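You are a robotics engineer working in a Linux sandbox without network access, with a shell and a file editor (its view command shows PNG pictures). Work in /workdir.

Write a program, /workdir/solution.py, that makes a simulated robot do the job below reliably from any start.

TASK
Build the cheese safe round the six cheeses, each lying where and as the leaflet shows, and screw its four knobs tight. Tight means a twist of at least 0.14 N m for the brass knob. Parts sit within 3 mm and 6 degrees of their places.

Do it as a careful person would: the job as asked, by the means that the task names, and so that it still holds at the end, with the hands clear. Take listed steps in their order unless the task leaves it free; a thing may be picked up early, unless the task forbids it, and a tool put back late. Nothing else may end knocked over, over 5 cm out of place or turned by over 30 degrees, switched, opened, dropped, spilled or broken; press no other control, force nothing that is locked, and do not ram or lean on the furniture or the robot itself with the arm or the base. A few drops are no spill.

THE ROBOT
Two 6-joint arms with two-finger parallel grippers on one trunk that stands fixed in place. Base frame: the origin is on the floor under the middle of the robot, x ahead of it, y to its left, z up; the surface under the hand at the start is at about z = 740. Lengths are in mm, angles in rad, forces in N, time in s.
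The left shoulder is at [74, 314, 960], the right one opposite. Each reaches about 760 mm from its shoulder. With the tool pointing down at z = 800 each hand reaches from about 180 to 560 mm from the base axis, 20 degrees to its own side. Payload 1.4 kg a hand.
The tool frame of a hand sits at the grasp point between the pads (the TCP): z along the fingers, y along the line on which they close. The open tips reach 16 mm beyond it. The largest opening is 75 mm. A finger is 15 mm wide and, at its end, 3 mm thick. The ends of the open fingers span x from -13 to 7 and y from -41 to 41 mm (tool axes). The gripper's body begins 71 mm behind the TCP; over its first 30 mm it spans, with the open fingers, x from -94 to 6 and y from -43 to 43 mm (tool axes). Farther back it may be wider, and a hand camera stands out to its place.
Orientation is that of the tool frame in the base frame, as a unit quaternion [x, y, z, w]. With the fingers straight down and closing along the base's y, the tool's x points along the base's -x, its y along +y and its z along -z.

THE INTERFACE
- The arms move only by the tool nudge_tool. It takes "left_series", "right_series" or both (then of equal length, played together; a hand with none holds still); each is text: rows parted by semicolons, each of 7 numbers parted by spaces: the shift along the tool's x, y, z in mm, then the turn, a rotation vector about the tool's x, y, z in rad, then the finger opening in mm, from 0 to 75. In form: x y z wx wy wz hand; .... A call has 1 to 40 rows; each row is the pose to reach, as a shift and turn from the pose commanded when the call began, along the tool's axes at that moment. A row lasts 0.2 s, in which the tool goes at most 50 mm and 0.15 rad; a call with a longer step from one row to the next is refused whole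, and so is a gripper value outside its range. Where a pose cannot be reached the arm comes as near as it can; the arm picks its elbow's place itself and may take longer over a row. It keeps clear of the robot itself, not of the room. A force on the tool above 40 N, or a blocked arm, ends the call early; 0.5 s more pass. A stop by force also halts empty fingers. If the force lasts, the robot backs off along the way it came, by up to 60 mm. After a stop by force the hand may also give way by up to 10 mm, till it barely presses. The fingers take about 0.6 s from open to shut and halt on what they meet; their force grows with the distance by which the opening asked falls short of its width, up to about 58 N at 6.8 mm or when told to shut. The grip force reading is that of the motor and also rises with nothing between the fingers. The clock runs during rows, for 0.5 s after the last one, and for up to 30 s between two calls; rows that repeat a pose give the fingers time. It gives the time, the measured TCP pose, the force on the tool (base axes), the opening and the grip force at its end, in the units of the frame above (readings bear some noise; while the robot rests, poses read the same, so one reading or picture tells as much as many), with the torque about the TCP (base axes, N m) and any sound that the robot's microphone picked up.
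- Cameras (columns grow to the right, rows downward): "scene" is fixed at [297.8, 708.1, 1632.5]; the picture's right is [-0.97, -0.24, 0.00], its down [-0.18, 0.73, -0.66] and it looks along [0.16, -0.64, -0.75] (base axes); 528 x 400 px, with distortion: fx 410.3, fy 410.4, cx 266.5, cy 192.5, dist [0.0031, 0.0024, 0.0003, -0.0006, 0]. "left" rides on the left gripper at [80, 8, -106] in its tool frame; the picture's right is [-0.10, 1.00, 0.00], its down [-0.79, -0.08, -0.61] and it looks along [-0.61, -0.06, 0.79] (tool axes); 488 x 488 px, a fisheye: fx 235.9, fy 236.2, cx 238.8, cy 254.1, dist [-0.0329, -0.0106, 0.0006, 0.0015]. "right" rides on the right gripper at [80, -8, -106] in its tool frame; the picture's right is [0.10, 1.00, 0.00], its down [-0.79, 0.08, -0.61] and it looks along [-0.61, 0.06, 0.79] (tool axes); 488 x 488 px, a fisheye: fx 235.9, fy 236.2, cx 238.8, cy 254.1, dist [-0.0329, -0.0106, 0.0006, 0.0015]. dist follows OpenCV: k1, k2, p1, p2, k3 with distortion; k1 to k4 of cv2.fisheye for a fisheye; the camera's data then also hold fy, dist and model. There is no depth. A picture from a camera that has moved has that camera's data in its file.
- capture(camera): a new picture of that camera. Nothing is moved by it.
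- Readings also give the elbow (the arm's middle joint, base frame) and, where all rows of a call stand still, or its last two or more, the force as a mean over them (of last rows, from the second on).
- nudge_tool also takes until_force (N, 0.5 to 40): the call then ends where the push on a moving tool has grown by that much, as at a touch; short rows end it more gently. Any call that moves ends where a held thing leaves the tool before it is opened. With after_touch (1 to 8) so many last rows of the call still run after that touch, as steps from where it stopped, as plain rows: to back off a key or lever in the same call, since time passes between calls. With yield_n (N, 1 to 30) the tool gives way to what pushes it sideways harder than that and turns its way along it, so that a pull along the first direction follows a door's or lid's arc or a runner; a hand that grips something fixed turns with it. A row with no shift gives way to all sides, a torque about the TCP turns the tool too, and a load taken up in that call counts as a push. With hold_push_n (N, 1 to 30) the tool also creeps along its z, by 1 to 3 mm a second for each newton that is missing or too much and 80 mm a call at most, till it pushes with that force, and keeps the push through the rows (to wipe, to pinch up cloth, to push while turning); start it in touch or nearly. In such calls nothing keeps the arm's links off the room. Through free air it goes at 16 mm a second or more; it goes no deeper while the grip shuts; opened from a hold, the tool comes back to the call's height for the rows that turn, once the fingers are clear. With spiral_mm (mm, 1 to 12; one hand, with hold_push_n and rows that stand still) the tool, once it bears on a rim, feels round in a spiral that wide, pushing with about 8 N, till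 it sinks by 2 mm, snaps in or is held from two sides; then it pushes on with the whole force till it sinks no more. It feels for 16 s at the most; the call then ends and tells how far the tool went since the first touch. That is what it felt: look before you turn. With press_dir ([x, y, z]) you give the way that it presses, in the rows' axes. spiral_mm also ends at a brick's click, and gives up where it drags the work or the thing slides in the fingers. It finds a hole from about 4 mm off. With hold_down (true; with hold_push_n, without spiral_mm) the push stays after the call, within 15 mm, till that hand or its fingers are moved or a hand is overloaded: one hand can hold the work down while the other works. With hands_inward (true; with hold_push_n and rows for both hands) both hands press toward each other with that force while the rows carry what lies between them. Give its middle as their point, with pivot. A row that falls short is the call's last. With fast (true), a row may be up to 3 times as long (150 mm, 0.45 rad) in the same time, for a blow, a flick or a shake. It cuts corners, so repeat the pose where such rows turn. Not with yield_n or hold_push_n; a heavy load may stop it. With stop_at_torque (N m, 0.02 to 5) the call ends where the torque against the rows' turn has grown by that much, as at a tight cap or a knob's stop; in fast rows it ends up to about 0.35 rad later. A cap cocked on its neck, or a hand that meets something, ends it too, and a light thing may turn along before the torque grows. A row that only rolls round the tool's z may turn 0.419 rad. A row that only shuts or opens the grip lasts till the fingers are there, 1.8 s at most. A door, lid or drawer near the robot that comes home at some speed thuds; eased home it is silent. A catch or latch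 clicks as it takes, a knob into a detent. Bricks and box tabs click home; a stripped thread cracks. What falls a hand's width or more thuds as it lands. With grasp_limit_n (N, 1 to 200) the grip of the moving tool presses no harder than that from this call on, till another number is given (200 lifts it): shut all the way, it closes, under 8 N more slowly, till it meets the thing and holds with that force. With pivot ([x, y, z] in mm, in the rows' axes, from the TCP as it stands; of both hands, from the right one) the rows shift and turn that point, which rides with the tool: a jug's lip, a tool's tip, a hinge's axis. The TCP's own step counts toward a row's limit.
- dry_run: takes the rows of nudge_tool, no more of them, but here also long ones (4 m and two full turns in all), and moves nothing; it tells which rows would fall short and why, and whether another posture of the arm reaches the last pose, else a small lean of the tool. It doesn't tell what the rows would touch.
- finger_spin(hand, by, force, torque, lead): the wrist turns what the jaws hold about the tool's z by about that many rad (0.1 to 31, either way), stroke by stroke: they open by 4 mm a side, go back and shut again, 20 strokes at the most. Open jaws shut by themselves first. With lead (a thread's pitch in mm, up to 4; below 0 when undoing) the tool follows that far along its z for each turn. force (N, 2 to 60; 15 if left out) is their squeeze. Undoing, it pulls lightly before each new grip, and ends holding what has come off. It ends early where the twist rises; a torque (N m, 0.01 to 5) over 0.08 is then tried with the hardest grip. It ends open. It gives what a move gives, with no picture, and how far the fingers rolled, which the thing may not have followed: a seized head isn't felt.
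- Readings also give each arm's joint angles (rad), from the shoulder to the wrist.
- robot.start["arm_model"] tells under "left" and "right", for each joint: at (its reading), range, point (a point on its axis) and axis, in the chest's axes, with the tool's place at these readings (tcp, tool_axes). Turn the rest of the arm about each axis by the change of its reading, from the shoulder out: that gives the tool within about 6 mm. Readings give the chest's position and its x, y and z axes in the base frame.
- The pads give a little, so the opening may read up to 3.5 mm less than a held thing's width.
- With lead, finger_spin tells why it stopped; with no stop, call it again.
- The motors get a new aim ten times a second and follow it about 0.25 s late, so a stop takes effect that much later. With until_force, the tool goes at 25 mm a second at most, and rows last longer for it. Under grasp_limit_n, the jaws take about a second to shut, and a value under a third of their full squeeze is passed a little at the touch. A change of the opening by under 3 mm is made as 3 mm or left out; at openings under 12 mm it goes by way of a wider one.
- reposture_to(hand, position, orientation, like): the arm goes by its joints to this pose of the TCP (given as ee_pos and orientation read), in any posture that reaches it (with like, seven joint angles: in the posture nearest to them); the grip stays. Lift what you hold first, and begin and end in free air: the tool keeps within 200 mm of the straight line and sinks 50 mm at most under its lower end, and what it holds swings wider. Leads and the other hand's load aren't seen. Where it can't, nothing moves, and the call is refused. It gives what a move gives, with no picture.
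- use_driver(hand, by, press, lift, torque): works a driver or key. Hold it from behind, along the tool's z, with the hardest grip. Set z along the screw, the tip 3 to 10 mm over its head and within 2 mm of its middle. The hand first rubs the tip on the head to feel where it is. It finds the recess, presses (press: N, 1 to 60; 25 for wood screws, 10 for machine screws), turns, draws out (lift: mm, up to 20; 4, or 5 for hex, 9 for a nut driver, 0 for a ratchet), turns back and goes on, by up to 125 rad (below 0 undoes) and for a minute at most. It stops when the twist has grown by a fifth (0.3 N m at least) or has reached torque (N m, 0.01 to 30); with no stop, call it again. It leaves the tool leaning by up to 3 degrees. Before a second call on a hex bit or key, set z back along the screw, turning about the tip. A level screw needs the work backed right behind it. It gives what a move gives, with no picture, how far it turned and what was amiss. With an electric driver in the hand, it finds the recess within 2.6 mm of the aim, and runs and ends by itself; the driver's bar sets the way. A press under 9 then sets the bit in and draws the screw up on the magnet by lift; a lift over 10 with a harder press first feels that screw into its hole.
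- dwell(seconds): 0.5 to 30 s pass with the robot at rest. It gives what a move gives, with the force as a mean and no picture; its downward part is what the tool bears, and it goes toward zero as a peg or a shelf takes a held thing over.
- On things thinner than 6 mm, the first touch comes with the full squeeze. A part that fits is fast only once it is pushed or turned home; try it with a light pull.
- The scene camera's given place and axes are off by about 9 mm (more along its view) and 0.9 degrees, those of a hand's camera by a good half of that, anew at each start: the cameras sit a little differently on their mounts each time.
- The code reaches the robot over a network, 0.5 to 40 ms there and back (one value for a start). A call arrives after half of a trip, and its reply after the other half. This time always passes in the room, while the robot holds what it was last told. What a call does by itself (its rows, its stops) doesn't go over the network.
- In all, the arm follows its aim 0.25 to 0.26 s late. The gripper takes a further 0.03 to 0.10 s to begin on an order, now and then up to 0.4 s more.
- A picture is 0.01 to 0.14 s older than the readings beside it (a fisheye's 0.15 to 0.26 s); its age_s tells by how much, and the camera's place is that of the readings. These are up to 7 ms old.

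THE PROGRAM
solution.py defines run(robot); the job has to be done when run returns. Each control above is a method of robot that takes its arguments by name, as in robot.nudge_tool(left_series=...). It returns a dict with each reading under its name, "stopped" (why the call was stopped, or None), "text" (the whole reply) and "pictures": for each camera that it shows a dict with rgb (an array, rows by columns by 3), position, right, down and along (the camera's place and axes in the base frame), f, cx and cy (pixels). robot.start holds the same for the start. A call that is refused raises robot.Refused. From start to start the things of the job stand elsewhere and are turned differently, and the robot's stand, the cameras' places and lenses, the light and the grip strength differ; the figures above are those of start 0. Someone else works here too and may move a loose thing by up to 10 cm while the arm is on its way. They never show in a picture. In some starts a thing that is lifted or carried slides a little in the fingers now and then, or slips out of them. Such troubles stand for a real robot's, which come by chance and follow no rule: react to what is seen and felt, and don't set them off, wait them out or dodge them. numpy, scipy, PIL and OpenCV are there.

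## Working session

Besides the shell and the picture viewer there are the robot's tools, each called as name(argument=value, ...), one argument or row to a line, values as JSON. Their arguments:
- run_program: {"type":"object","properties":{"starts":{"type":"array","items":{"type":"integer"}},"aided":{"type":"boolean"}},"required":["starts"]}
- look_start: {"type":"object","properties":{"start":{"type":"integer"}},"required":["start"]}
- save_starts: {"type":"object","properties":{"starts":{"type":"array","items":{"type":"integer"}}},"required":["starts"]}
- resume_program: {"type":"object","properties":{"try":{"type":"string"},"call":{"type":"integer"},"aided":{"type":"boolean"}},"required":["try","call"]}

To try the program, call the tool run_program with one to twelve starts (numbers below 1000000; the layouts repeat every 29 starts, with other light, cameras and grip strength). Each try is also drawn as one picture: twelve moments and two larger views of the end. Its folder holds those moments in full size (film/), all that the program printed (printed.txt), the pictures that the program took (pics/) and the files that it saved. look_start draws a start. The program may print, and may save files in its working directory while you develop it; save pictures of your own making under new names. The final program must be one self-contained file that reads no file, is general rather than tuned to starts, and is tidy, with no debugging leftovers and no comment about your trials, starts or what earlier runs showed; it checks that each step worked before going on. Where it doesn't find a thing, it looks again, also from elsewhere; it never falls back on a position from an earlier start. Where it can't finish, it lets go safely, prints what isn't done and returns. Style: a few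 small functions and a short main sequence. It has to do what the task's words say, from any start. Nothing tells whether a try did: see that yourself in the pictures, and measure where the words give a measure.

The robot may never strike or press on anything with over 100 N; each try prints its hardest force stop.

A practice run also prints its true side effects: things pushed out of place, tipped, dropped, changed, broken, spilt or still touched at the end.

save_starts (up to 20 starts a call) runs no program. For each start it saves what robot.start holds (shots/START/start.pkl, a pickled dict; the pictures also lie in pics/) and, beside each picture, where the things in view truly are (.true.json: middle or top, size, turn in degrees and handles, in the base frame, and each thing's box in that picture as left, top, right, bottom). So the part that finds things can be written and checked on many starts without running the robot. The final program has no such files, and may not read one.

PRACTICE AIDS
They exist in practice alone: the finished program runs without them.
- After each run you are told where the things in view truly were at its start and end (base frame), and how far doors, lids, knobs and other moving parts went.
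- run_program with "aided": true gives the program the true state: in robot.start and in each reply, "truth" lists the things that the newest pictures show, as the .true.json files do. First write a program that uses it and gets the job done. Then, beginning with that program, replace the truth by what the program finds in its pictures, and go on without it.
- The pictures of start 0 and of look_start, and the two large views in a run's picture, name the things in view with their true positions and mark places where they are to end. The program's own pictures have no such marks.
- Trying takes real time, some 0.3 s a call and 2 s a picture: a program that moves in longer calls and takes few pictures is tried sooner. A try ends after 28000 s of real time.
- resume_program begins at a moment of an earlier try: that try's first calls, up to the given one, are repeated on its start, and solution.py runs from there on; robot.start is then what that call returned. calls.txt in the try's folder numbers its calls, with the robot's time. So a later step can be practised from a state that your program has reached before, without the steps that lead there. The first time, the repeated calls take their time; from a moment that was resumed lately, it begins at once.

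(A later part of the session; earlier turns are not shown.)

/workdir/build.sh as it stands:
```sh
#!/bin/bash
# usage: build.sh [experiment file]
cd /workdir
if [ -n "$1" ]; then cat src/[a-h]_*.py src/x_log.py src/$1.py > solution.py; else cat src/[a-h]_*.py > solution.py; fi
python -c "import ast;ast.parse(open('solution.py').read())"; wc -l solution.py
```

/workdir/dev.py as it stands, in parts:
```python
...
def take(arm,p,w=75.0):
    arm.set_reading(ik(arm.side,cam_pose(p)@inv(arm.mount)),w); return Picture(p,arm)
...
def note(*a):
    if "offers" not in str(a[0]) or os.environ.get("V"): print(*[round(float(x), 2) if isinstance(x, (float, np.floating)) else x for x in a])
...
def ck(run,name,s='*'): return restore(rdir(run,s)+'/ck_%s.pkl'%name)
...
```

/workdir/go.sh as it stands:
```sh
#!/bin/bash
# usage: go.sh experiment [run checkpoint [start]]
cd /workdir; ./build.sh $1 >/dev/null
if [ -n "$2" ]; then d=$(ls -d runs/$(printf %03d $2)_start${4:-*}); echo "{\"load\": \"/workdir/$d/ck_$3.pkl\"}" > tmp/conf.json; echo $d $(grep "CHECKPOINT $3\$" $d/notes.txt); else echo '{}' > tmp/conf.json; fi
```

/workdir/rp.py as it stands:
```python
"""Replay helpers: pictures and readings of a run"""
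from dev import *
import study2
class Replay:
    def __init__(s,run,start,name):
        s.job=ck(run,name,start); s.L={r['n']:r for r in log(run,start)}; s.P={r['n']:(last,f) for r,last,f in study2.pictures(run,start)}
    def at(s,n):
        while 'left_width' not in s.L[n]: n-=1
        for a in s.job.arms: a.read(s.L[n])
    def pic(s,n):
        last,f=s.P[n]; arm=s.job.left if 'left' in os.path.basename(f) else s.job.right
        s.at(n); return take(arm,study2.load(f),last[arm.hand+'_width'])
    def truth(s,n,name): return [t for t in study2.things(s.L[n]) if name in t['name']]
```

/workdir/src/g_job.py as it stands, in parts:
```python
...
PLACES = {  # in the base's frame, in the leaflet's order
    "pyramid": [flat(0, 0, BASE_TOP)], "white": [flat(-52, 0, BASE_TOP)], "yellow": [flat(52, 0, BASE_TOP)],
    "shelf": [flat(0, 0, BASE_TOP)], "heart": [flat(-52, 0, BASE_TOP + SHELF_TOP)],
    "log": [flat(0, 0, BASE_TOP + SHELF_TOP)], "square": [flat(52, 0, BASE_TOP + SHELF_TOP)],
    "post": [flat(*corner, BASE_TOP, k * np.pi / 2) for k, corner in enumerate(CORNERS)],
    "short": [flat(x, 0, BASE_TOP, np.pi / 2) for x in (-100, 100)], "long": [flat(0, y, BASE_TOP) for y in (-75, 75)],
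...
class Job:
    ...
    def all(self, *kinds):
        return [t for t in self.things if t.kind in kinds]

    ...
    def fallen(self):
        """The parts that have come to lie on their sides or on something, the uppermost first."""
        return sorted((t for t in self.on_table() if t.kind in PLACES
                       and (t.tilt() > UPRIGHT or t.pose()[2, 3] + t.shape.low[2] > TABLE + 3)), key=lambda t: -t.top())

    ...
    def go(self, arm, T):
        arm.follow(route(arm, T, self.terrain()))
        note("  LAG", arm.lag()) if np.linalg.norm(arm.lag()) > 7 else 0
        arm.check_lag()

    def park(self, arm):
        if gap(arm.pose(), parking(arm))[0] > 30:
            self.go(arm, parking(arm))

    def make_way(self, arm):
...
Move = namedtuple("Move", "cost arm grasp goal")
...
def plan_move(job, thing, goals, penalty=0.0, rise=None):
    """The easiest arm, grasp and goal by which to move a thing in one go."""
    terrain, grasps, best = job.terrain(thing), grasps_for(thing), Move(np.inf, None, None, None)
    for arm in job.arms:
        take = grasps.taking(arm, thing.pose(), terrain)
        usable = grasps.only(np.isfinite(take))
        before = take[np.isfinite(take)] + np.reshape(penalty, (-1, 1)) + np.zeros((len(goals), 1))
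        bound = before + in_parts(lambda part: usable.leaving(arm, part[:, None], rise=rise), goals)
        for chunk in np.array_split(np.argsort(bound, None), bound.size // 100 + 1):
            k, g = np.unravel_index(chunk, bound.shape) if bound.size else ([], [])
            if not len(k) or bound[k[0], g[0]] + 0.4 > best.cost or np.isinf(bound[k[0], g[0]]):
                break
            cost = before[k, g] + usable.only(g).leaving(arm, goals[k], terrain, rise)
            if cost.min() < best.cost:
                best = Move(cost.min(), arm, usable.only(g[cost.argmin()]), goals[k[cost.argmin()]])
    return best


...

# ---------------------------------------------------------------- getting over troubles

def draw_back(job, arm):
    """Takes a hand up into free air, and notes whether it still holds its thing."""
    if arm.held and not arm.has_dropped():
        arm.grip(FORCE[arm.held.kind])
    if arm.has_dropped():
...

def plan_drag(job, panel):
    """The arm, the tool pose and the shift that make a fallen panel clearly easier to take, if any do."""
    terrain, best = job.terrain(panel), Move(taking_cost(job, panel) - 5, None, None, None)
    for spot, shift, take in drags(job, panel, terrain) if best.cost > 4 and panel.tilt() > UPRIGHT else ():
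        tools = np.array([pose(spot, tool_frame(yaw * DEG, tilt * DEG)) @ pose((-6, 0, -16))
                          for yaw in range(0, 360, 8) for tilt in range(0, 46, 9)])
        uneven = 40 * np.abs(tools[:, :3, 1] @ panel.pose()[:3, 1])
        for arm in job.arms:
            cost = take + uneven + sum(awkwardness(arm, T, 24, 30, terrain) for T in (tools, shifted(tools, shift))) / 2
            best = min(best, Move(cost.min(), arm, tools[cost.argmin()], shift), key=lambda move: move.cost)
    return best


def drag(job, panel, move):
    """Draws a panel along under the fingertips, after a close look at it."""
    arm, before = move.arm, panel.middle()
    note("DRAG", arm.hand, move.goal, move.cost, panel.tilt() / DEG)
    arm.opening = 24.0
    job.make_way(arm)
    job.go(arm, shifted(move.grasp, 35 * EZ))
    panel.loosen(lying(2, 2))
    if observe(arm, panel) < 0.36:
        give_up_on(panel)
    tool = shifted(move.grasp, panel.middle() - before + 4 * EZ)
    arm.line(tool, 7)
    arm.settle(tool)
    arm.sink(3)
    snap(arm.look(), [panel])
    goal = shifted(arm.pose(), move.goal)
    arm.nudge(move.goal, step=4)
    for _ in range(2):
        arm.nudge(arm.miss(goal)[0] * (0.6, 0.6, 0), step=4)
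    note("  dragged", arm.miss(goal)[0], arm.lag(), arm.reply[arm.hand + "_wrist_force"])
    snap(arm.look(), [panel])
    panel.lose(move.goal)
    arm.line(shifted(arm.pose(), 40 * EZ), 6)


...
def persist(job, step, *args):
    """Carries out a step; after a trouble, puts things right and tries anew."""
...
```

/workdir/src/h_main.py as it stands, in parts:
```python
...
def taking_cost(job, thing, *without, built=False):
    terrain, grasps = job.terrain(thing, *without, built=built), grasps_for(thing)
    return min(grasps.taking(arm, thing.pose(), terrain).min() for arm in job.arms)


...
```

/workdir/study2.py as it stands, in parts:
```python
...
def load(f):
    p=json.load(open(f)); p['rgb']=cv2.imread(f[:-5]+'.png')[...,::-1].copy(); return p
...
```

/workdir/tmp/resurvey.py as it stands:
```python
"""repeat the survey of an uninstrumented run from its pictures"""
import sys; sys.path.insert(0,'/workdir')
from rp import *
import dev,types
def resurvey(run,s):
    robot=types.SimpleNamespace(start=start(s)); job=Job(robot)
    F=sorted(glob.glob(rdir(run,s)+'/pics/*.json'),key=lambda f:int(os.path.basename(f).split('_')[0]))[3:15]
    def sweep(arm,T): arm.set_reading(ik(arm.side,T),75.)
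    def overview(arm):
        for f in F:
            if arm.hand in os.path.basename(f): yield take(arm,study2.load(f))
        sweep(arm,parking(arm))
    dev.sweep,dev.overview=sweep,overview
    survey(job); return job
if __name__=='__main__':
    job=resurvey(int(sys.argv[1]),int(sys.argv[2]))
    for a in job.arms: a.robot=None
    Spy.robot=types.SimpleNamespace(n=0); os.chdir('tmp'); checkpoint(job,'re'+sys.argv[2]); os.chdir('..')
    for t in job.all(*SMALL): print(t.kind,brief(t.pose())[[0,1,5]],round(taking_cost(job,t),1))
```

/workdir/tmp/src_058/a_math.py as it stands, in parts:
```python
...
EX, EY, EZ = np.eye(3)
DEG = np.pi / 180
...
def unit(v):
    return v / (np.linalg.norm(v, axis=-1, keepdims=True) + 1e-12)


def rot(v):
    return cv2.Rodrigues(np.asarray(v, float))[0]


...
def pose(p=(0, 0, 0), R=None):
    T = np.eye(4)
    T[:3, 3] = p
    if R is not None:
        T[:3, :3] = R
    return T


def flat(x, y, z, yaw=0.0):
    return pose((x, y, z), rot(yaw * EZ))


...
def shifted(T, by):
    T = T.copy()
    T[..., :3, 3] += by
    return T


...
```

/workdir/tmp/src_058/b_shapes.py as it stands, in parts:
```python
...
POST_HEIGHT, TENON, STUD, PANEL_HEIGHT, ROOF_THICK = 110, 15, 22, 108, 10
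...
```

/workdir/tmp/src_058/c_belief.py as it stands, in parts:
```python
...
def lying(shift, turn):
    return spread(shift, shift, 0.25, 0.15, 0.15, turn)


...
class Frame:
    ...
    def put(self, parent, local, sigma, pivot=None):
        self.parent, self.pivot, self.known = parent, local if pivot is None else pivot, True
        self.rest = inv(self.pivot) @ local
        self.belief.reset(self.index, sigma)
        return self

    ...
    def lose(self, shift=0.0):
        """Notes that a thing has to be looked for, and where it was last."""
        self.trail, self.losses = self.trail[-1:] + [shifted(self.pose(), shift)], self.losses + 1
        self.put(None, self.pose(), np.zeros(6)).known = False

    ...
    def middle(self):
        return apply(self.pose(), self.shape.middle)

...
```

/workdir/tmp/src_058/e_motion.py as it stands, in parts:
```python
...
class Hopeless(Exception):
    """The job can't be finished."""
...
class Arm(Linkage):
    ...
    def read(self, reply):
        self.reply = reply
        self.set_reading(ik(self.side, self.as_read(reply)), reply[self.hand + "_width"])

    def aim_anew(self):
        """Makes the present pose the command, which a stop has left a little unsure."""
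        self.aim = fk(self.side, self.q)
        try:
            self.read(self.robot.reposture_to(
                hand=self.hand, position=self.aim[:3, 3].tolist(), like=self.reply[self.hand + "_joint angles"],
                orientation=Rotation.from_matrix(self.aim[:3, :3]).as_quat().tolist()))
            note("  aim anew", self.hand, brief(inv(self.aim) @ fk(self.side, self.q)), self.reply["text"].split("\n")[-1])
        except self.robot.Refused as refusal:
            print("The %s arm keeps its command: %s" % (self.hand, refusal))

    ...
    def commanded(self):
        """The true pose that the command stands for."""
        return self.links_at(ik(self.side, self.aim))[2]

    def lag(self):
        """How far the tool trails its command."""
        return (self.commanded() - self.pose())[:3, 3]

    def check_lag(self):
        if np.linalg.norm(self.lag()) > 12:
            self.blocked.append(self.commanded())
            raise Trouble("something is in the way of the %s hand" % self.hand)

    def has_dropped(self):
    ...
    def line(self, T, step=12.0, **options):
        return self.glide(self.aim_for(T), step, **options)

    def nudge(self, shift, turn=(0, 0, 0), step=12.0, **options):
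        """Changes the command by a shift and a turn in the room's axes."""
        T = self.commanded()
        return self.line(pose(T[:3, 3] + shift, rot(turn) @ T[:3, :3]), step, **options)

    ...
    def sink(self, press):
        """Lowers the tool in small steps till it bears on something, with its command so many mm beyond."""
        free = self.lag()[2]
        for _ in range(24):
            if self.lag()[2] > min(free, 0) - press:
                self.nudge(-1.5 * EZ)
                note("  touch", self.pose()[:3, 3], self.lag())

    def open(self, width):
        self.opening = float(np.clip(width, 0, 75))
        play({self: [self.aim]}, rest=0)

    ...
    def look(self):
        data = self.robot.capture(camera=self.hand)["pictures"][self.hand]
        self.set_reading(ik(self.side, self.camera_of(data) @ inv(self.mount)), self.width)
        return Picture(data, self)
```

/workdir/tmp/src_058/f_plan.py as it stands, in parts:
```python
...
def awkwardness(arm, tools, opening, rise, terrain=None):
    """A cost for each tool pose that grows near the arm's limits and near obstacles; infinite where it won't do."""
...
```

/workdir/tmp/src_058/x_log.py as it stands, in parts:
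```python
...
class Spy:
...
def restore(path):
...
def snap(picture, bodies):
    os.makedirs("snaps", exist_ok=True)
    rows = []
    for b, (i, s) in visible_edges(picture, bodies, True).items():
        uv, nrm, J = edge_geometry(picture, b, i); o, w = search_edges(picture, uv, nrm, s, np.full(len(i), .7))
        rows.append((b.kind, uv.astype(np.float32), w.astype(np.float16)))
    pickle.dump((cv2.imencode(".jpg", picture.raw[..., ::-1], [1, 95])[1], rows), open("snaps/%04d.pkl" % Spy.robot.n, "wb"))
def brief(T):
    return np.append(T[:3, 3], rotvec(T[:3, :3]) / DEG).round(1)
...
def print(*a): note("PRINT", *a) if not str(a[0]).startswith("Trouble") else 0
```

```bash
cd /workdir && grep -n "missed its hole" -B32 -A42 src/h_main.py | cut -c1-150; grep -n "yield_n\|hold_push\|until_force\|stop_at_torque\|\.aim = \|aim_anew" src/[a-h]_*.py | cut -c1-170; grep -n "PANEL_HEIGHT\|def panel" src/b_shapes.py | cut -c1-170; ls runs/049_start8/ck_* runs/049_start26/ck_* | tr '\n' ' '; sed -n 1,12p runs/049_start8/notes.txt | cut -c1-150; grep -E "CHECKPOINT|EXP" runs/049_start8/notes.txt | head -8; head -3 runs/049_start8/calls.txt; cat runs/058_start1014/printed.txt | cut -c1-100
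```

```text
36-
37-def in_the_way(room, thing, goals):
38-    """Whether a thing would come too near to another as it slides to each goal."""
39-    ways = np.array([[between(thing.pose(), goal, t) for t in np.linspace(0.15, 1, 7)] for goal in goals])
40-    return least_distance(room, thing, ways).min(1) < np.clip(least_distance(room, thing, thing.pose()) - 3, 2, 9)
41-
42-
43-def choose_site(job, gain):
44-    """Where on the table the safe is easiest to build; the base's present pose, unless another is clearly better."""
45-    base, start, room = job.base, job.base.pose(), room_for(job, job.base, *job.all(*SMALL))
46-    sites = np.array([flat(x, y, TABLE, turn * DEG) for x in range(330, 560, 14) for y in range(-220, 130, 18)
47-                      for turn in np.arange(-90, 91, 15) + 15 * round(yaw_of(start) / DEG / 15)])
48-    spare = np.minimum(distances(job.table) - 5, room - 15)
49-    sites = np.array([start, *sites[in_parts(lambda part: least_distance(spare, base, part), sites) > 0]])
50-    cost = in_parts(lambda part: site_cost(job, part) + 100 * in_the_way(room, base, part), sites)
51-    cost += [gain + np.dot(gap(start, site), (0.01, 3)) for site in sites]
52-    cost[:1] = site_cost(job, sites[:1], 0)
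53-    cost += 60 / np.maximum(least_distance(room, base, sites), 1)
54-    note("site", brief(start), cost[0], "->", brief(sites[cost.argmin()]), cost.min(), len(sites))
55-    return sites[cost.argmin()]
56-
57-
58-def pinch_wall(job, arm, thing, wall):
59-    """Sinks one finger into a socket or slot, and pinches the wall beside it."""
60-    hover(job, arm, thing, wall)
61-    arm.line(shifted(thing.pose() @ wall.pick, 15 * EZ))
62-    observe(arm, *thing.with_riders())
63-    arm.settle(shifted(thing.pose() @ wall.pick, 12 * EZ), 0.5, 4)
64-    arm.nudge(-14.5 * EZ, step=3)
65-    note("  in socket", *arm.miss(thing.pose() @ wall.pick), arm.lag())
66-    if arm.miss(thing.pose() @ wall.pick)[0][2] < -4:
67-        arm.blocked.append(arm.pose())
68:        raise Trouble("a finger missed its hole in the " + thing.kind)
69-    for force in (6, 18, 60 if thing is job.base else 25):
70-        arm.grip(force)
71-    note("  grip", arm.width, arm.lag())
72-    if not -4 < arm.width - wall.width < 7:
73-        arm.blocked.append(arm.pose())
74-        raise Trouble("the fingers missed the wall of the " + thing.kind)
75-
76-
77-def haul(holds, start, goal, drag):
78-    """Moves the hands on a thing in stages; they make up for how far the pull bends them, and bear down a little."""
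79-    ways = {arm: unit(((goal - start) @ hold)[:3, 3] * (1, 1, 0)) for arm, hold in holds.items()}
80-    pulls = dict.fromkeys(holds, drag)
81-    for part in (*np.linspace(0, 1, int(max(gap(start, goal) / np.r_[35, 0.12])) + 2)[1:], 1, 1):
82-        tools = {arm: between(start, goal, part) @ hold for arm, hold in holds.items()}
83-        aims = {arm: arm.aim_for(T, pulls[arm] * ways[arm] - 5 * EZ) for arm, T in tools.items()}
84-        play({arm: [between(arm.aim, aim, t) for t in eased(6)] for arm, aim in aims.items()})
85-        pulls = {arm: np.clip(pulls[arm] + 0.25 * arm.miss(T)[0] @ ways[arm], 0, 3 * drag) for arm, T in tools.items()}
86-        note("  hauled", part, *[(round(pulls[arm], 1), *arm.miss(between(start, goal, part) @ hold), arm.reply[arm.hand + "_wrist_force"], arm.wid
87-    play({arm: [between(arm.aim, arm.aim_for(pose(arm.pose()[:3, 3], (goal @ hold)[:3, :3])), t) for t in eased(4)]
88-          for arm, hold in holds.items()})
89-
90-
91-def slide(job, thing, walls, goal):
92-    """Slides a thing over the table, as far toward a goal as the hands keep their pinch on its walls."""
93-    for arm, wall in walls.items():
94-        pinch_wall(job, arm, thing, wall)
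95-    holds, sigma = {arm: inv(thing.pose()) @ arm.pose() for arm in walls}, lying(4, 2)
96-    try:
97-        haul(holds, thing.pose(), goal, 6.0 if thing is job.base else 1.5)
98-    except Trouble as trouble:
99-        print("The %s stopped short: %s" % (thing.kind, trouble))
100-        sigma = lying(10, 5)
101-    poses = [arm.pose() @ inv(holds[arm]) for arm in [arm for arm in holds if arm.width > 8] or holds]
102-    T = between(poses[0], poses[-1], 0.5)
103-    thing.put(None, flat(*T[:2, 3], TABLE, yaw_of(T)), sigma)
104-    for arm, wall in walls.items():
105-        arm.open(max(wall.width, arm.width) + 6)
106-    for arm in walls:
107-        arm.line(retreat(arm, shifted(arm.pose(), 10 * EZ), 40))
108-    if min([observe(arm, *thing.with_riders()) for arm in walls]) < 0.4:
109-        thing.lose()
110-    note("  slid to", brief(thing.pose()), brief(goal), brief(T))
src/e_motion.py:33:                arm.aim_anew()
src/e_motion.py:66:    def aim_anew(self):
src/e_motion.py:68:        self.aim = fk(self.side, self.q)
src/h_main.py:538:    snug = arm.follow(path, 2, stop_at_torque=0.15)
102:POST_HEIGHT, TENON, STUD, PANEL_HEIGHT, ROOF_THICK = 110, 15, 22, 108, 10
119:def panel_shape(half, bar=13, stile=14):
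120:    return Shape([prism("pine", rect(stile / 2, 4, s * (half - stile / 2)), 0, PANEL_HEIGHT) for s in (-1, 1)]
121:                 + [prism("pine", rect(half - stile, 4), z, z + bar) for z in (0, PANEL_HEIGHT - bar)]
122:                 + [prism("vague", rect(half - stile, 0.3), bar, PANEL_HEIGHT - bar)], 5, least=4)
runs/049_start26/ck_drop40.pkl runs/049_start26/ck_drop90.pkl runs/049_start26/ck_failed283.pkl runs/049_start26/ck_found101.pkl runs/049_start26/ck_found51.pkl runs/049_start26/ck_look100.pkl runs/049_start26/ck_look114.pkl runs/049_start26/ck_look120.pkl runs/049_start26/ck_look166.pkl runs/049_start26/ck_look172.pkl runs/049_start26/ck_look185.pkl runs/049_start26/ck_look191.pkl runs/049_start26/ck_look206.pkl runs/049_start26/ck_look212.pkl runs/049_start26/ck_look238.pkl runs/049_start26/ck_look244.pkl runs/049_start26/ck_look277.pkl runs/049_start26/ck_look283.pkl runs/049_start26/ck_look44.pkl runs/049_start26/ck_look50.pkl runs/049_start26/ck_look94.pkl runs/049_start26/ck_survey.pkl runs/049_start8/ck_drop225.pkl runs/049_start8/ck_drop248.pkl runs/049_start8/ck_drop40.pkl runs/049_start8/ck_drop82.pkl runs/049_start8/ck_failed293.pkl runs/049_start8/ck_found236.pkl runs/049_start8/ck_found51.pkl runs/049_start8/ck_found95.pkl runs/049_start8/ck_look112.pkl runs/049_start8/ck_look118.pkl runs/049_start8/ck_look136.pkl runs/049_start8/ck_look142.pkl runs/049_start8/ck_look229.pkl runs/049_start8/ck_look235.pkl runs/049_start8/ck_look252.pkl runs/049_start8/ck_look258.pkl runs/049_start8/ck_look262.pkl runs/049_start8/ck_look268.pkl runs/049_start8/ck_look272.pkl runs/049_start8/ck_look276.pkl runs/049_start8/ck_look282.pkl runs/049_start8/ck_look286.pkl runs/049_start8/ck_look292.pkl runs/049_start8/ck_look44.pkl runs/049_start8/ck_look50.pkl runs/049_start8/ck_look87.pkl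 runs/049_start8/ck_look94.pkl runs/049_start8/ck_survey.pkl [  27    50]   offers [('base', np.float64(0.89), array([488., -77., 740.]), 0, 91), ('base', np.float64(0.89), array([488., -77., 740.]), 0, 91), ('b
[  27    50]   offers [('base', np.float64(0.85), array([483., -77., 740.]), 0, 89), ('base', np.float64(0.84), array([483., -77., 740.]), 0, 89), ('b
[  27    50]   offers [('roof', np.float64(0.79), array([ 460., -391.,  740.]), 0, 99), ('shelf', np.float64(0.78), array([ 268., -468.,  740.]), 0, 9
[  27    50]   offers [('post rack', np.float64(0.73), array([328., 229., 740.]), 0, 99), ('post rack', np.float64(0.73), array([328., 229., 740.]), 0
[  27    50]   offers [('panel rack', np.float64(0.8), array([502., 188., 740.]), 0, -103), ('panel rack', np.float64(0.8), array([502., 188., 740.]),
[  27    50]   offers []
[  27    50] MISSING []
[  27    50] CHECKPOINT survey
[  27    50] PICK short 2.86 left tilt 29.89 w 8 [445.5 201.9] 0.52 -> [330.5  83.8 890.    0.    0.   75.6] 0.26 30.0
[  29    85]   see left 0.72: short 0.75/80 panel rack 0.70/175 long 0.82/109 short 0.84/138 long 0.84/87 finger+ 0.90/64 finger- 0.89/64  
[  29    85]   moved [-2.3 -1.3  0.   0.4 -0.  -0.2]
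[  31    88]   at grasp [ 0.3 -0.1 -0.3  0.1 -0.1  0.1] lag [ 0.61 -0.82 -0.17]
[  27    50] CHECKPOINT survey
[  39    98] EXP DROP short 8 [ 416.7  171.7  840.    -9.1   -0.2 -119.7]
[  40    99] CHECKPOINT drop40
[  44   111] CHECKPOINT look44
[  50   153] CHECKPOINT look50
[  51   153] EXP TRUE [(array([430., 185., 814.]), [760.0, 868.0], -110.0), (array([485., 192., 800.]), [746.0, 854.0], -103.0)] [429. 187. 814.]
[  51   153] CHECKPOINT found51
[  69   197] EXP OK
1 3.2 s nudge_tool
2 5.3 s nudge_tool
3 5.3 s capture
Trouble: something is in the way of the left hand
Trouble: stopped in row 7 (left hand): the held thing left the tool; the commanded pose is now the m
Trouble: the log is not where it should be
Trouble: stopped in row 6 (right hand): the held thing left the tool; the commanded pose is now the 
Trouble: stopped in row 7 (left hand): the held thing left the tool; the commanded pose is now the m
A knob is tight: it bears 0.35 N m.
A knob is tight: it bears 0.30 N m.
A knob is tight: it bears 0.35 N m.
A knob is tight: it bears 0.28 N m.
The safe is built and its knobs are tight.
```

save_starts(
  starts=[1030],
)

```text
shots/1030: start.pkl, pics/000_scene.true.json, pics/000_right.true.json, pics/000_left.true.json
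```

```bash
cd /workdir && export OMP_NUM_THREADS=1 && (nohup python tmp/resurvey.py 61 1030 > tmp/re1030.txt 2>&1 &) ; python - <<'E'
import glob,json,os,numpy as np
F=sorted(glob.glob('runs/061_start1025/pics/*_left.json'),key=lambda f:int(os.path.basename(f).split('_')[0]))
print(' '.join('%s%s'%(os.path.basename(f).split('_')[0],np.round(json.load(open(f))['position']).astype(int).tolist()) for f in F).replace(', ',','))
E
grep -n reposture runs/061_start1025/calls.txt | tr '\n' ' '
```

```text
000[274,187,1070] 020[303,48,1122] 022[320,212,1082] 025[246,20,1083] 027[237,288,1101] 029[320,360,1058] 032[338,482,1078] 036[390,37,881] 042[394,37,865] 045[313,513,865] 055[306,513,877] 123[264,-69,870] 128[264,-68,864] 131[420,470,869] 140[418,470,882] 169[316,96,868] 175[317,91,865] 177[339,305,864] 187[339,299,868] 191[478,119,851] 193[488,117,832] 230[224,145,862] 254[374,113,849] 256[382,109,832] 287[373,110,864] 292[305,511,884] 298[308,510,866] 300[296,10,906] 305[294,9,862] 314[289,10,902] 351[590,382,896] 360[523,183,876] 362[539,332,916] 364[534,116,875] 367[557,358,941] 375[555,355,950] 376[555,355,950] 378[317,557,932] 404[309,555,928] 406[588,382,895] 414[595,372,895] 415[595,372,895] 417[516,355,885] 442[506,347,881] 444[590,268,830] 449[593,256,812] 452[431,62,786] 456[431,63,787] 471[306,354,821] 473[189,417,994] 475[337,215,933] 478[282,452,950] 480[437,391,956] 482[331,581,952] 484[329,573,900] 491[327,568,888] 493[422,19,925] 497[419,19,882] 516[420,20,917] 653[270,92,1016] 655[446,194,965] 721[267,93,1016] 723[444,194,965] 756[265,92,1018] 758[441,192,968] 783[393,468,850] 791[397,467,846] 796[449,146,944] 801[458,149,898] 809[453,154,929] 811[265,93,1019] 813[365,194,967] 840[264,92,1018] 842[365,194,967] 873[265,93,1017] 875[365,194,965] 877[269,377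,956] 885[284,375,931]
564:564 1060.3 s reposture_to 615:615 1206.2 s reposture_to 683:683 1419.6 s reposture_to 
```

```bash
cd /workdir && export OMP_NUM_THREADS=1 && cp -r src tmp/src_060 && python - <<'E'
def sub(f,a,b):
    s=open(f).read(); assert s.count(a)==1,(f,a,s.count(a)); open(f,'w').write(s.replace(a,b))
sub('src/e_motion.py','''            self.blocked.append(self.commanded())
''','''            self.blocked.append(self.commanded())
            self.aim_anew()
''')
sub('src/e_motion.py','"""Makes the present pose the command, which a stop has left a little unsure."""','"""Makes the present pose the command, for when that has become unsure."""')
g='src/g_job.py'
sub(g,'''        arm.check_lag()

''','''        arm.check_lag()
        if np.linalg.norm(arm.lag()) > 6:  # the robot's command may have strayed from the one noted here
            arm.aim_anew()
            arm.line(T)

''')
sub(g,'''def plan_drag(job, panel):
    """The arm, the tool pose and the shift that make a fallen panel clearly easier to take, if any do."""
    terrain, best = job.terrain(panel), Move(taking_cost(job, panel) - 5, None, None, None)
''','''def behind(panel, tools, shift):
    """Tool poses on a lying panel's middle, moved against a shift till the fingertips are just behind its edge."""
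    axes = panel.pose()[:3, [0, 2]]
    room = (panel.shape.high[0] + 9, PANEL_HEIGHT / 2 + 9) + 15 * np.abs(tools[:, :3, 1] @ axes)
    return shifted(tools, -np.min(room / (np.abs(shift @ axes) + 1e-3), 1)[:, None] * shift - 4.5 * EZ)


def plan_drag(job, panel):
    """How to push a fallen panel, or to draw it under the fingertips, if that makes it clearly easier to take."""
    terrain, whole, best = job.terrain(panel), job.terrain(), Drag(taking_cost(job, panel) - 2, None, None, None, 0)
''')
sub(g,'''        for arm in job.arms:
            cost = take + uneven + sum(awkwardness(arm, T, 24, 30, terrain) for T in (tools, shifted(tools, shift))) / 2
            best = min(best, Move(cost.min(), arm, tools[cost.argmin()], shift), key=lambda move: move.cost)
''','''        ways = [(tools, terrain, shift, 3), (behind(panel, tools, shift), whole, shift + 7 * unit(shift), 0)]
        for arm, (starts, room, way, press) in itertools.product(job.arms, ways if lies_flat else ways[:1]):
            cost = (awkwardness(arm, starts, 24, 30, room) + awkwardness(arm, shifted(starts, way), 24, 30, terrain)) / 2
            cost += take + uneven + press * panel.losses  # fingertips that press on it may just slide
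            best = min(best, Drag(cost.min(), arm, starts[cost.argmin()], way, press), key=lambda move: move.cost)
''')
sub(g,'''None, None, None, 0)
''','''None, None, None, 0)
    lies_flat = abs(panel.pose()[2, 1]) > 0.997
''')
s=open(g).read().replace("(starts, room, way, press)","(start, room, way, press)").replace("awkwardness(arm, starts, 24","awkwardness(arm, start, 24").replace("shifted(starts, way)","shifted(start, way)").replace("starts[cost.argmin()], way","start[cost.argmin()], way"); open(g,'w').write(s)
sub(g,'"""Draws a panel along under the fingertips, after a close look at it."""','"""Moves a fallen panel along with the fingertips, after a close look at it."""')
sub(g,'note("DRAG", arm.hand, move.goal, move.cost,','note("DRAG", arm.hand, move.shift, "press", move.press, brief(move.tool), move.cost,')
sub(g,'shifted(move.grasp, 35 * EZ)','shifted(move.tool, 35 * EZ)')
sub(g,'shifted(move.grasp, panel.middle() - before + 4 * EZ)','shifted(move.tool, panel.middle() - before + 4 * bool(move.press) * EZ)')
sub(g,'''    arm.sink(3)
    snap(arm.look(), [panel])
    goal = shifted(arm.pose(), move.goal)
    arm.nudge(move.goal, step=4)
''','''    if move.press:
        arm.sink(move.press)
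    snap(arm.look(), [panel])
    goal = shifted(arm.pose(), move.shift)
    arm.nudge(move.shift, step=4)
''')
sub(g,'panel.lose(move.goal)','panel.lose(move.shift)')
sub(g,'''getting over troubles

''','''getting over troubles

Drag = namedtuple("Drag", "cost arm tool shift press")


''')
E
cat > tmp/t_push.py <<'E'
import sys; sys.path.insert(0,'/workdir')
from rp import *
import dev,time
def show(job,p):
    t=time.time(); m=plan_drag(job,p); print('take',taking_cost(job,p),'plan',m.cost,m.arm and m.arm.hand,m.tool is not None and (brief(m.tool),np.arcsin(-m.tool[2,0])/DEG,m.tool[:3,1].round(2)),m.shift,m.press,'mid',p.middle(),'%.0fs'%(time.time()-t))
if sys.argv[1]=='a':
    job=restore('tmp/ck_re1030.pkl'); job.base.put(None,flat(390,-67,740,-104*DEG),lying(1,1)); job.site=job.base.pose()
    for kind in PLACES:
        if kind not in('long','roof','knob'):
            for t,T in zip(job.all(kind),PLACES[kind]): t.put(job.base,T,lying(1,1))
    for k,t in enumerate(job.all('knob')): t.put(None,flat(300+50*k,-600,740),lying(1,1))
    p=min(job.all('long'),key=lambda t:t.middle()[0]); p.put(None,flat(567,131,764,-74*DEG)@pose(R=rot(90*DEG*EX))@pose(-p.shape.middle),lying(1,1)); p.losses=1
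else:
    job=ck(49,'found95',8); p=job.fallen()[0]
show(job,p)
E
python tmp/t_push.py a 2>&1 | tail -4 & python tmp/t_push.py b 2>&1 | tail -4; wait; sed -n 1,13p src/x4.py | cut -c1-160; grep -n "found" src/x[2-7].py | cut -c1-200; grep -E "^(6[5-9]|9[3-6]) " runs/049_start8/calls.txt | tr '\n' ';'; grep "found95" -B1 runs/049_start8/notes.txt | cut -c1-200
```

```text
    fileobj = self.myfileobj = builtins.open(filename, mode or 'rb')
                               ~~~~~~~~~~~~~^^^^^^^^^^^^^^^^^^^^^^^^
FileNotFoundError: [Errno 2] No such file or directory: 'tmp/ck_re1030.pkl'
take 8.778636419754498 plan 6.778636419754498 None False None 0 mid [414.12 139.31 763.92] 3s
def experiment(robot, job):
    job = Job(robot); arm = job.left
    sweep(job.left, parking(job.left)); sweep(job.right, parking(job.right))
    sweep(arm, pose((300, 400, 900), tool_frame(0, -0.3)))
    for x in (170, 178):
      for tilt in (-10, -20, -25, -30, -40):
        res = []
        for yaw in (-30, -15, 0, 15, 30, 45, 60):
            T = pinch((x, 302, 752), yaw, tilt); way = [above(T, 100), above(T, 60), above(T, 30), T]
            rows = np.round([(*D[:3, 3], *rotvec(D[:3, :3]), 32) for D in inv(arm.aim) @ way], 5)
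            r = robot.dry_run(left_series="; ".join(" ".join("%.5f" % v for v in row) for row in rows))["text"]
            P = apply(T, hand_cloud(32))
            note(x, tilt, yaw, "cyl", np.hypot(P[:, 0] - 65, P[:, 1] - 300).min().round(), "reach", arm.reach(T), r.replace("\n", " ")[:200])
src/x5.py:25:            checkpoint(job, "found#")
src/x7.py:27:            checkpoint(job, "found#")
65 193.3 s nudge_tool;66 194.6 s nudge_tool;67 195.5 s nudge_tool;68 197.1 s nudge_tool;69 197.1 s capture;93 283.2 s nudge_tool;94 283.2 s capture;95 294.7 s capture;96 301.6 s nudge_tool;[  95   283] EXP TRUE [(array([486., 440., 794.]), [740.0, 848.0], 150.0), (array([413., 141., 765.]), [760.0, 770.0], -104.0)] [414. 139. 764.]
[  95   283] CHECKPOINT found95
```

```bash
cd /workdir && export OMP_NUM_THREADS=1 && sed -i "s/job=ck(49,'found95',8); p=job.fallen()\[0\]/job=ck(49,'look120',26); p=job.fallen()[0]; p.put(None,pose((414.4,280.9,764),rot(np.array([76.6,58.2,56.8])*DEG)),lying(1,1)); p.losses=1/" tmp/t_push.py && python tmp/t_push.py b 2>&1 | tail -3; for i in $(seq 30); do [ -s tmp/re1030.txt ] && break; sleep 1; done; python tmp/t_push.py a 2>&1 | tail -3
```

```text
take inf plan inf None False None 0 mid [466.32 266.1  763.14] 3s
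take 13.42671979045746 plan 8.564162537074504 left (array([618.1, 163.6, 779.1,  -9.4, 134.7,   3.9]), np.float64(45.0), array([-0.14,  0.99,  0.  ])) [-19.35 -11.17   0.  ] 0 mid [567. 131. 764.] 7s
```

```bash
cd /workdir && cat > src/x9.py <<'E'
def true_panels(arm):
    arm.look()
    note("EXP TRUE", [(t["name"][:5], t.get("middle")) for t in Spy.robot.last.get("truth", []) if "panel" in t["name"]])
def experiment(robot, job):
    global taking_cost
    for arm in job.arms:
        arm.robot = robot; arm.read(robot.start)
    panel, plain = job.fallen()[0], taking_cost
    taking_cost = lambda *a, **k: 30.0
    move = plan_drag(job, panel); taking_cost = plain
    note("EXP before", panel.middle())
    job.left.aim = shifted(job.left.aim, (0, 8.5, 0))
    drag(job, panel, move)
    try: true_panels(job.left)
    except Exception as e: note(repr(e), str(Spy.robot.last.get("truth"))[:1500])
    job.left.aim = shifted(job.left.aim, (-14, 0, -4))
    def stop(job, arm, parent, local, look=True):
        note("EXP HELD", arm.width, brief(arm.held.pose())); raise Hopeless("held")
    globals()["lay"] = stop
    report_, count = report, []
    def rep(job, trouble):
        count.append(1)
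        if len(count) > 1: raise Hopeless("enough")
    globals()["report"] = rep
    try: persist(job, lambda job: None)
    except Hopeless as e: note("END", e)
E
./go.sh x9 49 found95 8
```

```text
runs/049_start8 [ 95 283] CHECKPOINT found95
```

resume_program(
  try="049_start8",
  call=95,
  aided=true,
)

```text
start 8: the program ran to its end; ended at 419 s after 39 calls; force stops 0; side effects: safe panel is still touched; picture: runs/064_start8/film.png
truly, at the start (base frame, mm): marble base middle [489.0, -76.0, 752.0], turned -89.0 degrees; grooved post middle [318.0, 302.0, 820.0], turned 99.0 degrees; grooved post middle [326.0, 252.0, 820.0], turned 99.0 degrees; grooved post middle [334.0, 203.0, 820.0], turned 99.0 degrees; grooved post middle [342.0, 154.0, 820.0], turned 99.0 degrees; short gauze panel middle [448.0, 201.0, 800.0], turned -103.0 degrees; short gauze panel middle [485.0, 192.0, 800.0], turned -103.0 degrees; long gauze panel middle [522.0, 184.0, 800.0], turned -103.0 degrees; long gauze panel middle [559.0, 175.0, 800.0], turned -103.0 degrees; slatted shelf middle [271.0, -467.0, 768.0], turned -82.0 degrees; wooden roof middle [465.0, -390.0, 758.0], turned -81.0 degrees; round white cheese middle [236.0, -65.0, 757.0], turned 138.0 degrees; pyramid cheese middle [346.0, -184.0, 759.0], turned -124.0 degrees; round yellow cheese middle [264.0, -206.0, 753.0], turned -42.0 degrees; heart cheese middle [233.0, -318.0, 752.0], turned -71.0 degrees; log cheese middle [268.0, 57.0, 754.0], turned -128.0 degrees
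truly, at the end (base frame, mm): marble base middle [489.0, -76.0, 752.0], turned -89.0 degrees; grooved post middle [318.0, 302.0, 820.0], turned 99.0 degrees; grooved post middle [326.0, 252.0, 820.0], turned 99.0 degrees; grooved post middle [334.0, 203.0, 820.0], turned 99.0 degrees; grooved post middle [342.0, 153.0, 820.0], turned 99.0 degrees; short gauze panel middle [486.0, 440.0, 794.0], turned 150.0 degrees; short gauze panel middle [419.0, 139.0, 815.0], turned -103.0 degrees; long gauze panel middle [522.0, 184.0, 800.0], turned -103.0 degrees; long gauze panel middle [559.0, 175.0, 800.0], turned -103.0 degrees; slatted shelf middle [271.0, -467.0, 768.0], turned -82.0 degrees; wooden roof middle [465.0, -390.0, 758.0], turned -81.0 degrees; round white cheese middle [236.0, -65.0, 757.0], turned 138.0 degrees; pyramid cheese middle [346.0, -184.0, 759.0], turned -124.0 degrees; heart cheese middle [233.0, -318.0, 752.0], turned -71.0 degrees; log cheese middle [268.0, 57.0, 754.0], turned -128.0 degrees; square cheese middle [350.0, -91.0, 752.0], turned 12.0 degrees
```

```bash
cd /workdir && d=$(ls -d runs/06* | tail -1); echo $d; grep -v offers $d/notes.txt | cut -c1-260
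```

```text
runs/064_start8
[  95     0] EXP before [414.12 139.31 763.92]
[  95     0] DRAG right [19.35 11.17  0.  ] press 0 [316.5  79.4 779.  -64.7 121.8  26.8] 10.59 88.89
[  96   303]   LAG [-0.66  8.34  0.42]
[  97   303]   aim anew left [-0.1 -0.3  0.   0.  -0.   0. ] chest axes: [[1.0, 0.0, 0.0], [0.0, 1.0, 0.0], [0.0, 0.0, 1.0]]
[ 100   310]   see right 0.79: short 0.81/126 finger+ 0.72/65 finger- 0.84/65  
[ 105   317]   dragged [-0.11  0.15 -0.89] [-0.12 -0.5   0.07] [0.4, 0.7, -1.0]
[ 108   319] EXP TRUE [('short', None), ('short', None), ('long ', None), ('long ', None)]
[ 110   329]   LAG [-13.12  -0.47  -3.85]
[ 111   330]   aim anew left [-0.   0.1 -0.1 -0.  -0.  -0. ] chest axes: [[1.0, 0.0, 0.0], [0.0, 1.0, 0.0], [0.0, 0.0, 1.0]]
[ 111   330] TROUBLE something is in the way of the left hand
[ 117   342] CHECKPOINT look117
[ 117   342] SEARCH short [487. 139. 760.]  [373.1 159.9 764.6  76.2  60.2  58.5] 91.47
[ 123   373] CHECKPOINT look123
[ 123   373] SEARCH short [426. 147. 763.] close [373.  159.7 764.3  75.9  59.8  58.8] 90.97
[ 123   373] PICK short 15.43 right tilt -5.16 w 33.76 [373.  159.7] 90.97 -> [ 489. -613.  740.    0.    0.    0.] 0.26 -82.0
[ 126   408]   see right 0.77: short 0.78/146 finger+ 0.91/65 finger- 0.77/65  
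[ 126   408]   moved [ 0.4  0.6 -1.1  0.3 -0.3 -0. ]
[ 127   410]   under [ 0.3  0.1  0.1  0.   0.1 -0.4] [-0.25  0.45  0.52] raise 25.0 of 50.0
[ 130   413]   at grasp [ 0.3  0.2  0.4  0.2 -0.2  0.2] lag [0.38 0.57 0.28]
[ 131   416]   grip 7.2 32.2 [ 0.12 -1.29 -1.49]
[ 134   419]   see right 0.59: short 0.71/91 finger+ 0.76/65 finger- 0.69/56  
[ 134   419]   in hand [ 2.92 -0.25  3.9  -0.1  -3.97  0.19] lag [1.42 0.84 4.24] 7.2 31.1
[ 134   419] EXP HELD 7.2 [469.  130.8 813.4 -86.9 -44.7  82.3]
[ 134   419] END held
[ 134   419] real time 401.52 cpu 45.74 MB 437
```

```bash
cd /workdir && python strip.py solution.py check && cp solution.py tmp/final_065.py && diff tmp/final_060.py solution.py; grep -nE "open\(\"|note\(|snap\(|checkpoint|pickle|truth" solution.py | head
```

```text
2737 lines; 0 over 120
1106c1106
<         """Makes the present pose the command, which a stop has left a little unsure."""
---
>         """Makes the present pose the command, for when that has become unsure."""
1145a1146
>             self.aim_anew()
1531a1533,1535
>         if np.linalg.norm(arm.lag()) > 6:  # the robot's command may have strayed from the one noted here
>             arm.aim_anew()
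>             arm.line(T)
2000a2005,2007
> Drag = namedtuple("Drag", "cost arm tool shift press")
> 
> 
2037a2045,2051
> def behind(panel, tools, shift):
>     """Tool poses on a lying panel's middle, moved against a shift till the fingertips are just behind its edge."""
>     axes = panel.pose()[:3, [0, 2]]
>     room = (panel.shape.high[0] + 9, PANEL_HEIGHT / 2 + 9) + 15 * np.abs(tools[:, :3, 1] @ axes)
>     return shifted(tools, -np.min(room / (np.abs(shift @ axes) + 1e-3), 1)[:, None] * shift - 4.5 * EZ)
> 
> 
2039,2040c2053,2055
<     """The arm, the tool pose and the shift that make a fallen panel clearly easier to take, if any do."""
<     terrain, best = job.terrain(panel), Move(taking_cost(job, panel) - 5, None, None, None)
---
>     """How to push a fallen panel, or to draw it under the fingertips, if that makes it clearly easier to take."""
>     terrain, whole, best = job.terrain(panel), job.terrain(), Drag(taking_cost(job, panel) - 2, None, None, None, 0)
>     lies_flat = abs(panel.pose()[2, 1]) > 0.997
2045,2047c2060,2064
<         for arm in job.arms:
<             cost = take + uneven + sum(awkwardness(arm, T, 24, 30, terrain) for T in (tools, shifted(tools, shift))) / 2
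<             best = min(best, Move(cost.min(), arm, tools[cost.argmin()], shift), key=lambda move: move.cost)
---
>         ways = [(tools, terrain, shift, 3), (behind(panel, tools, shift), whole, shift + 7 * unit(shift), 0)]
>         for arm, (start, room, way, press) in itertools.product(job.arms, ways if lies_flat else ways[:1]):
>             cost = (awkwardness(arm, start, 24, 30, room) + awkwardness(arm, shifted(start, way), 24, 30, terrain)) / 2
>             cost += take + uneven + press * panel.losses  # fingertips that press on it may just slide
>             best = min(best, Drag(cost.min(), arm, start[cost.argmin()], way, press), key=lambda move: move.cost)
2052c2069
<     """Draws a panel along under the fingertips, after a close look at it."""
---
>     """Moves a fallen panel along with the fingertips, after a close look at it."""
2056c2073
<     job.go(arm, shifted(move.grasp, 35 * EZ))
---
>     job.go(arm, shifted(move.tool, 35 * EZ))
2060c2077
<     tool = shifted(move.grasp, panel.middle() - before + 4 * EZ)
---
>     tool = shifted(move.tool, panel.middle() - before + 4 * bool(move.press) * EZ)
2063,2065c2080,2083
<     arm.sink(3)
<     goal = shifted(arm.pose(), move.goal)
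<     arm.nudge(move.goal, step=4)
---
>     if move.press:
>         arm.sink(move.press)
>     goal = shifted(arm.pose(), move.shift)
>     arm.nudge(move.shift, step=4)
2068c2086
<     panel.lose(move.goal)
---
>     panel.lose(move.shift)
```

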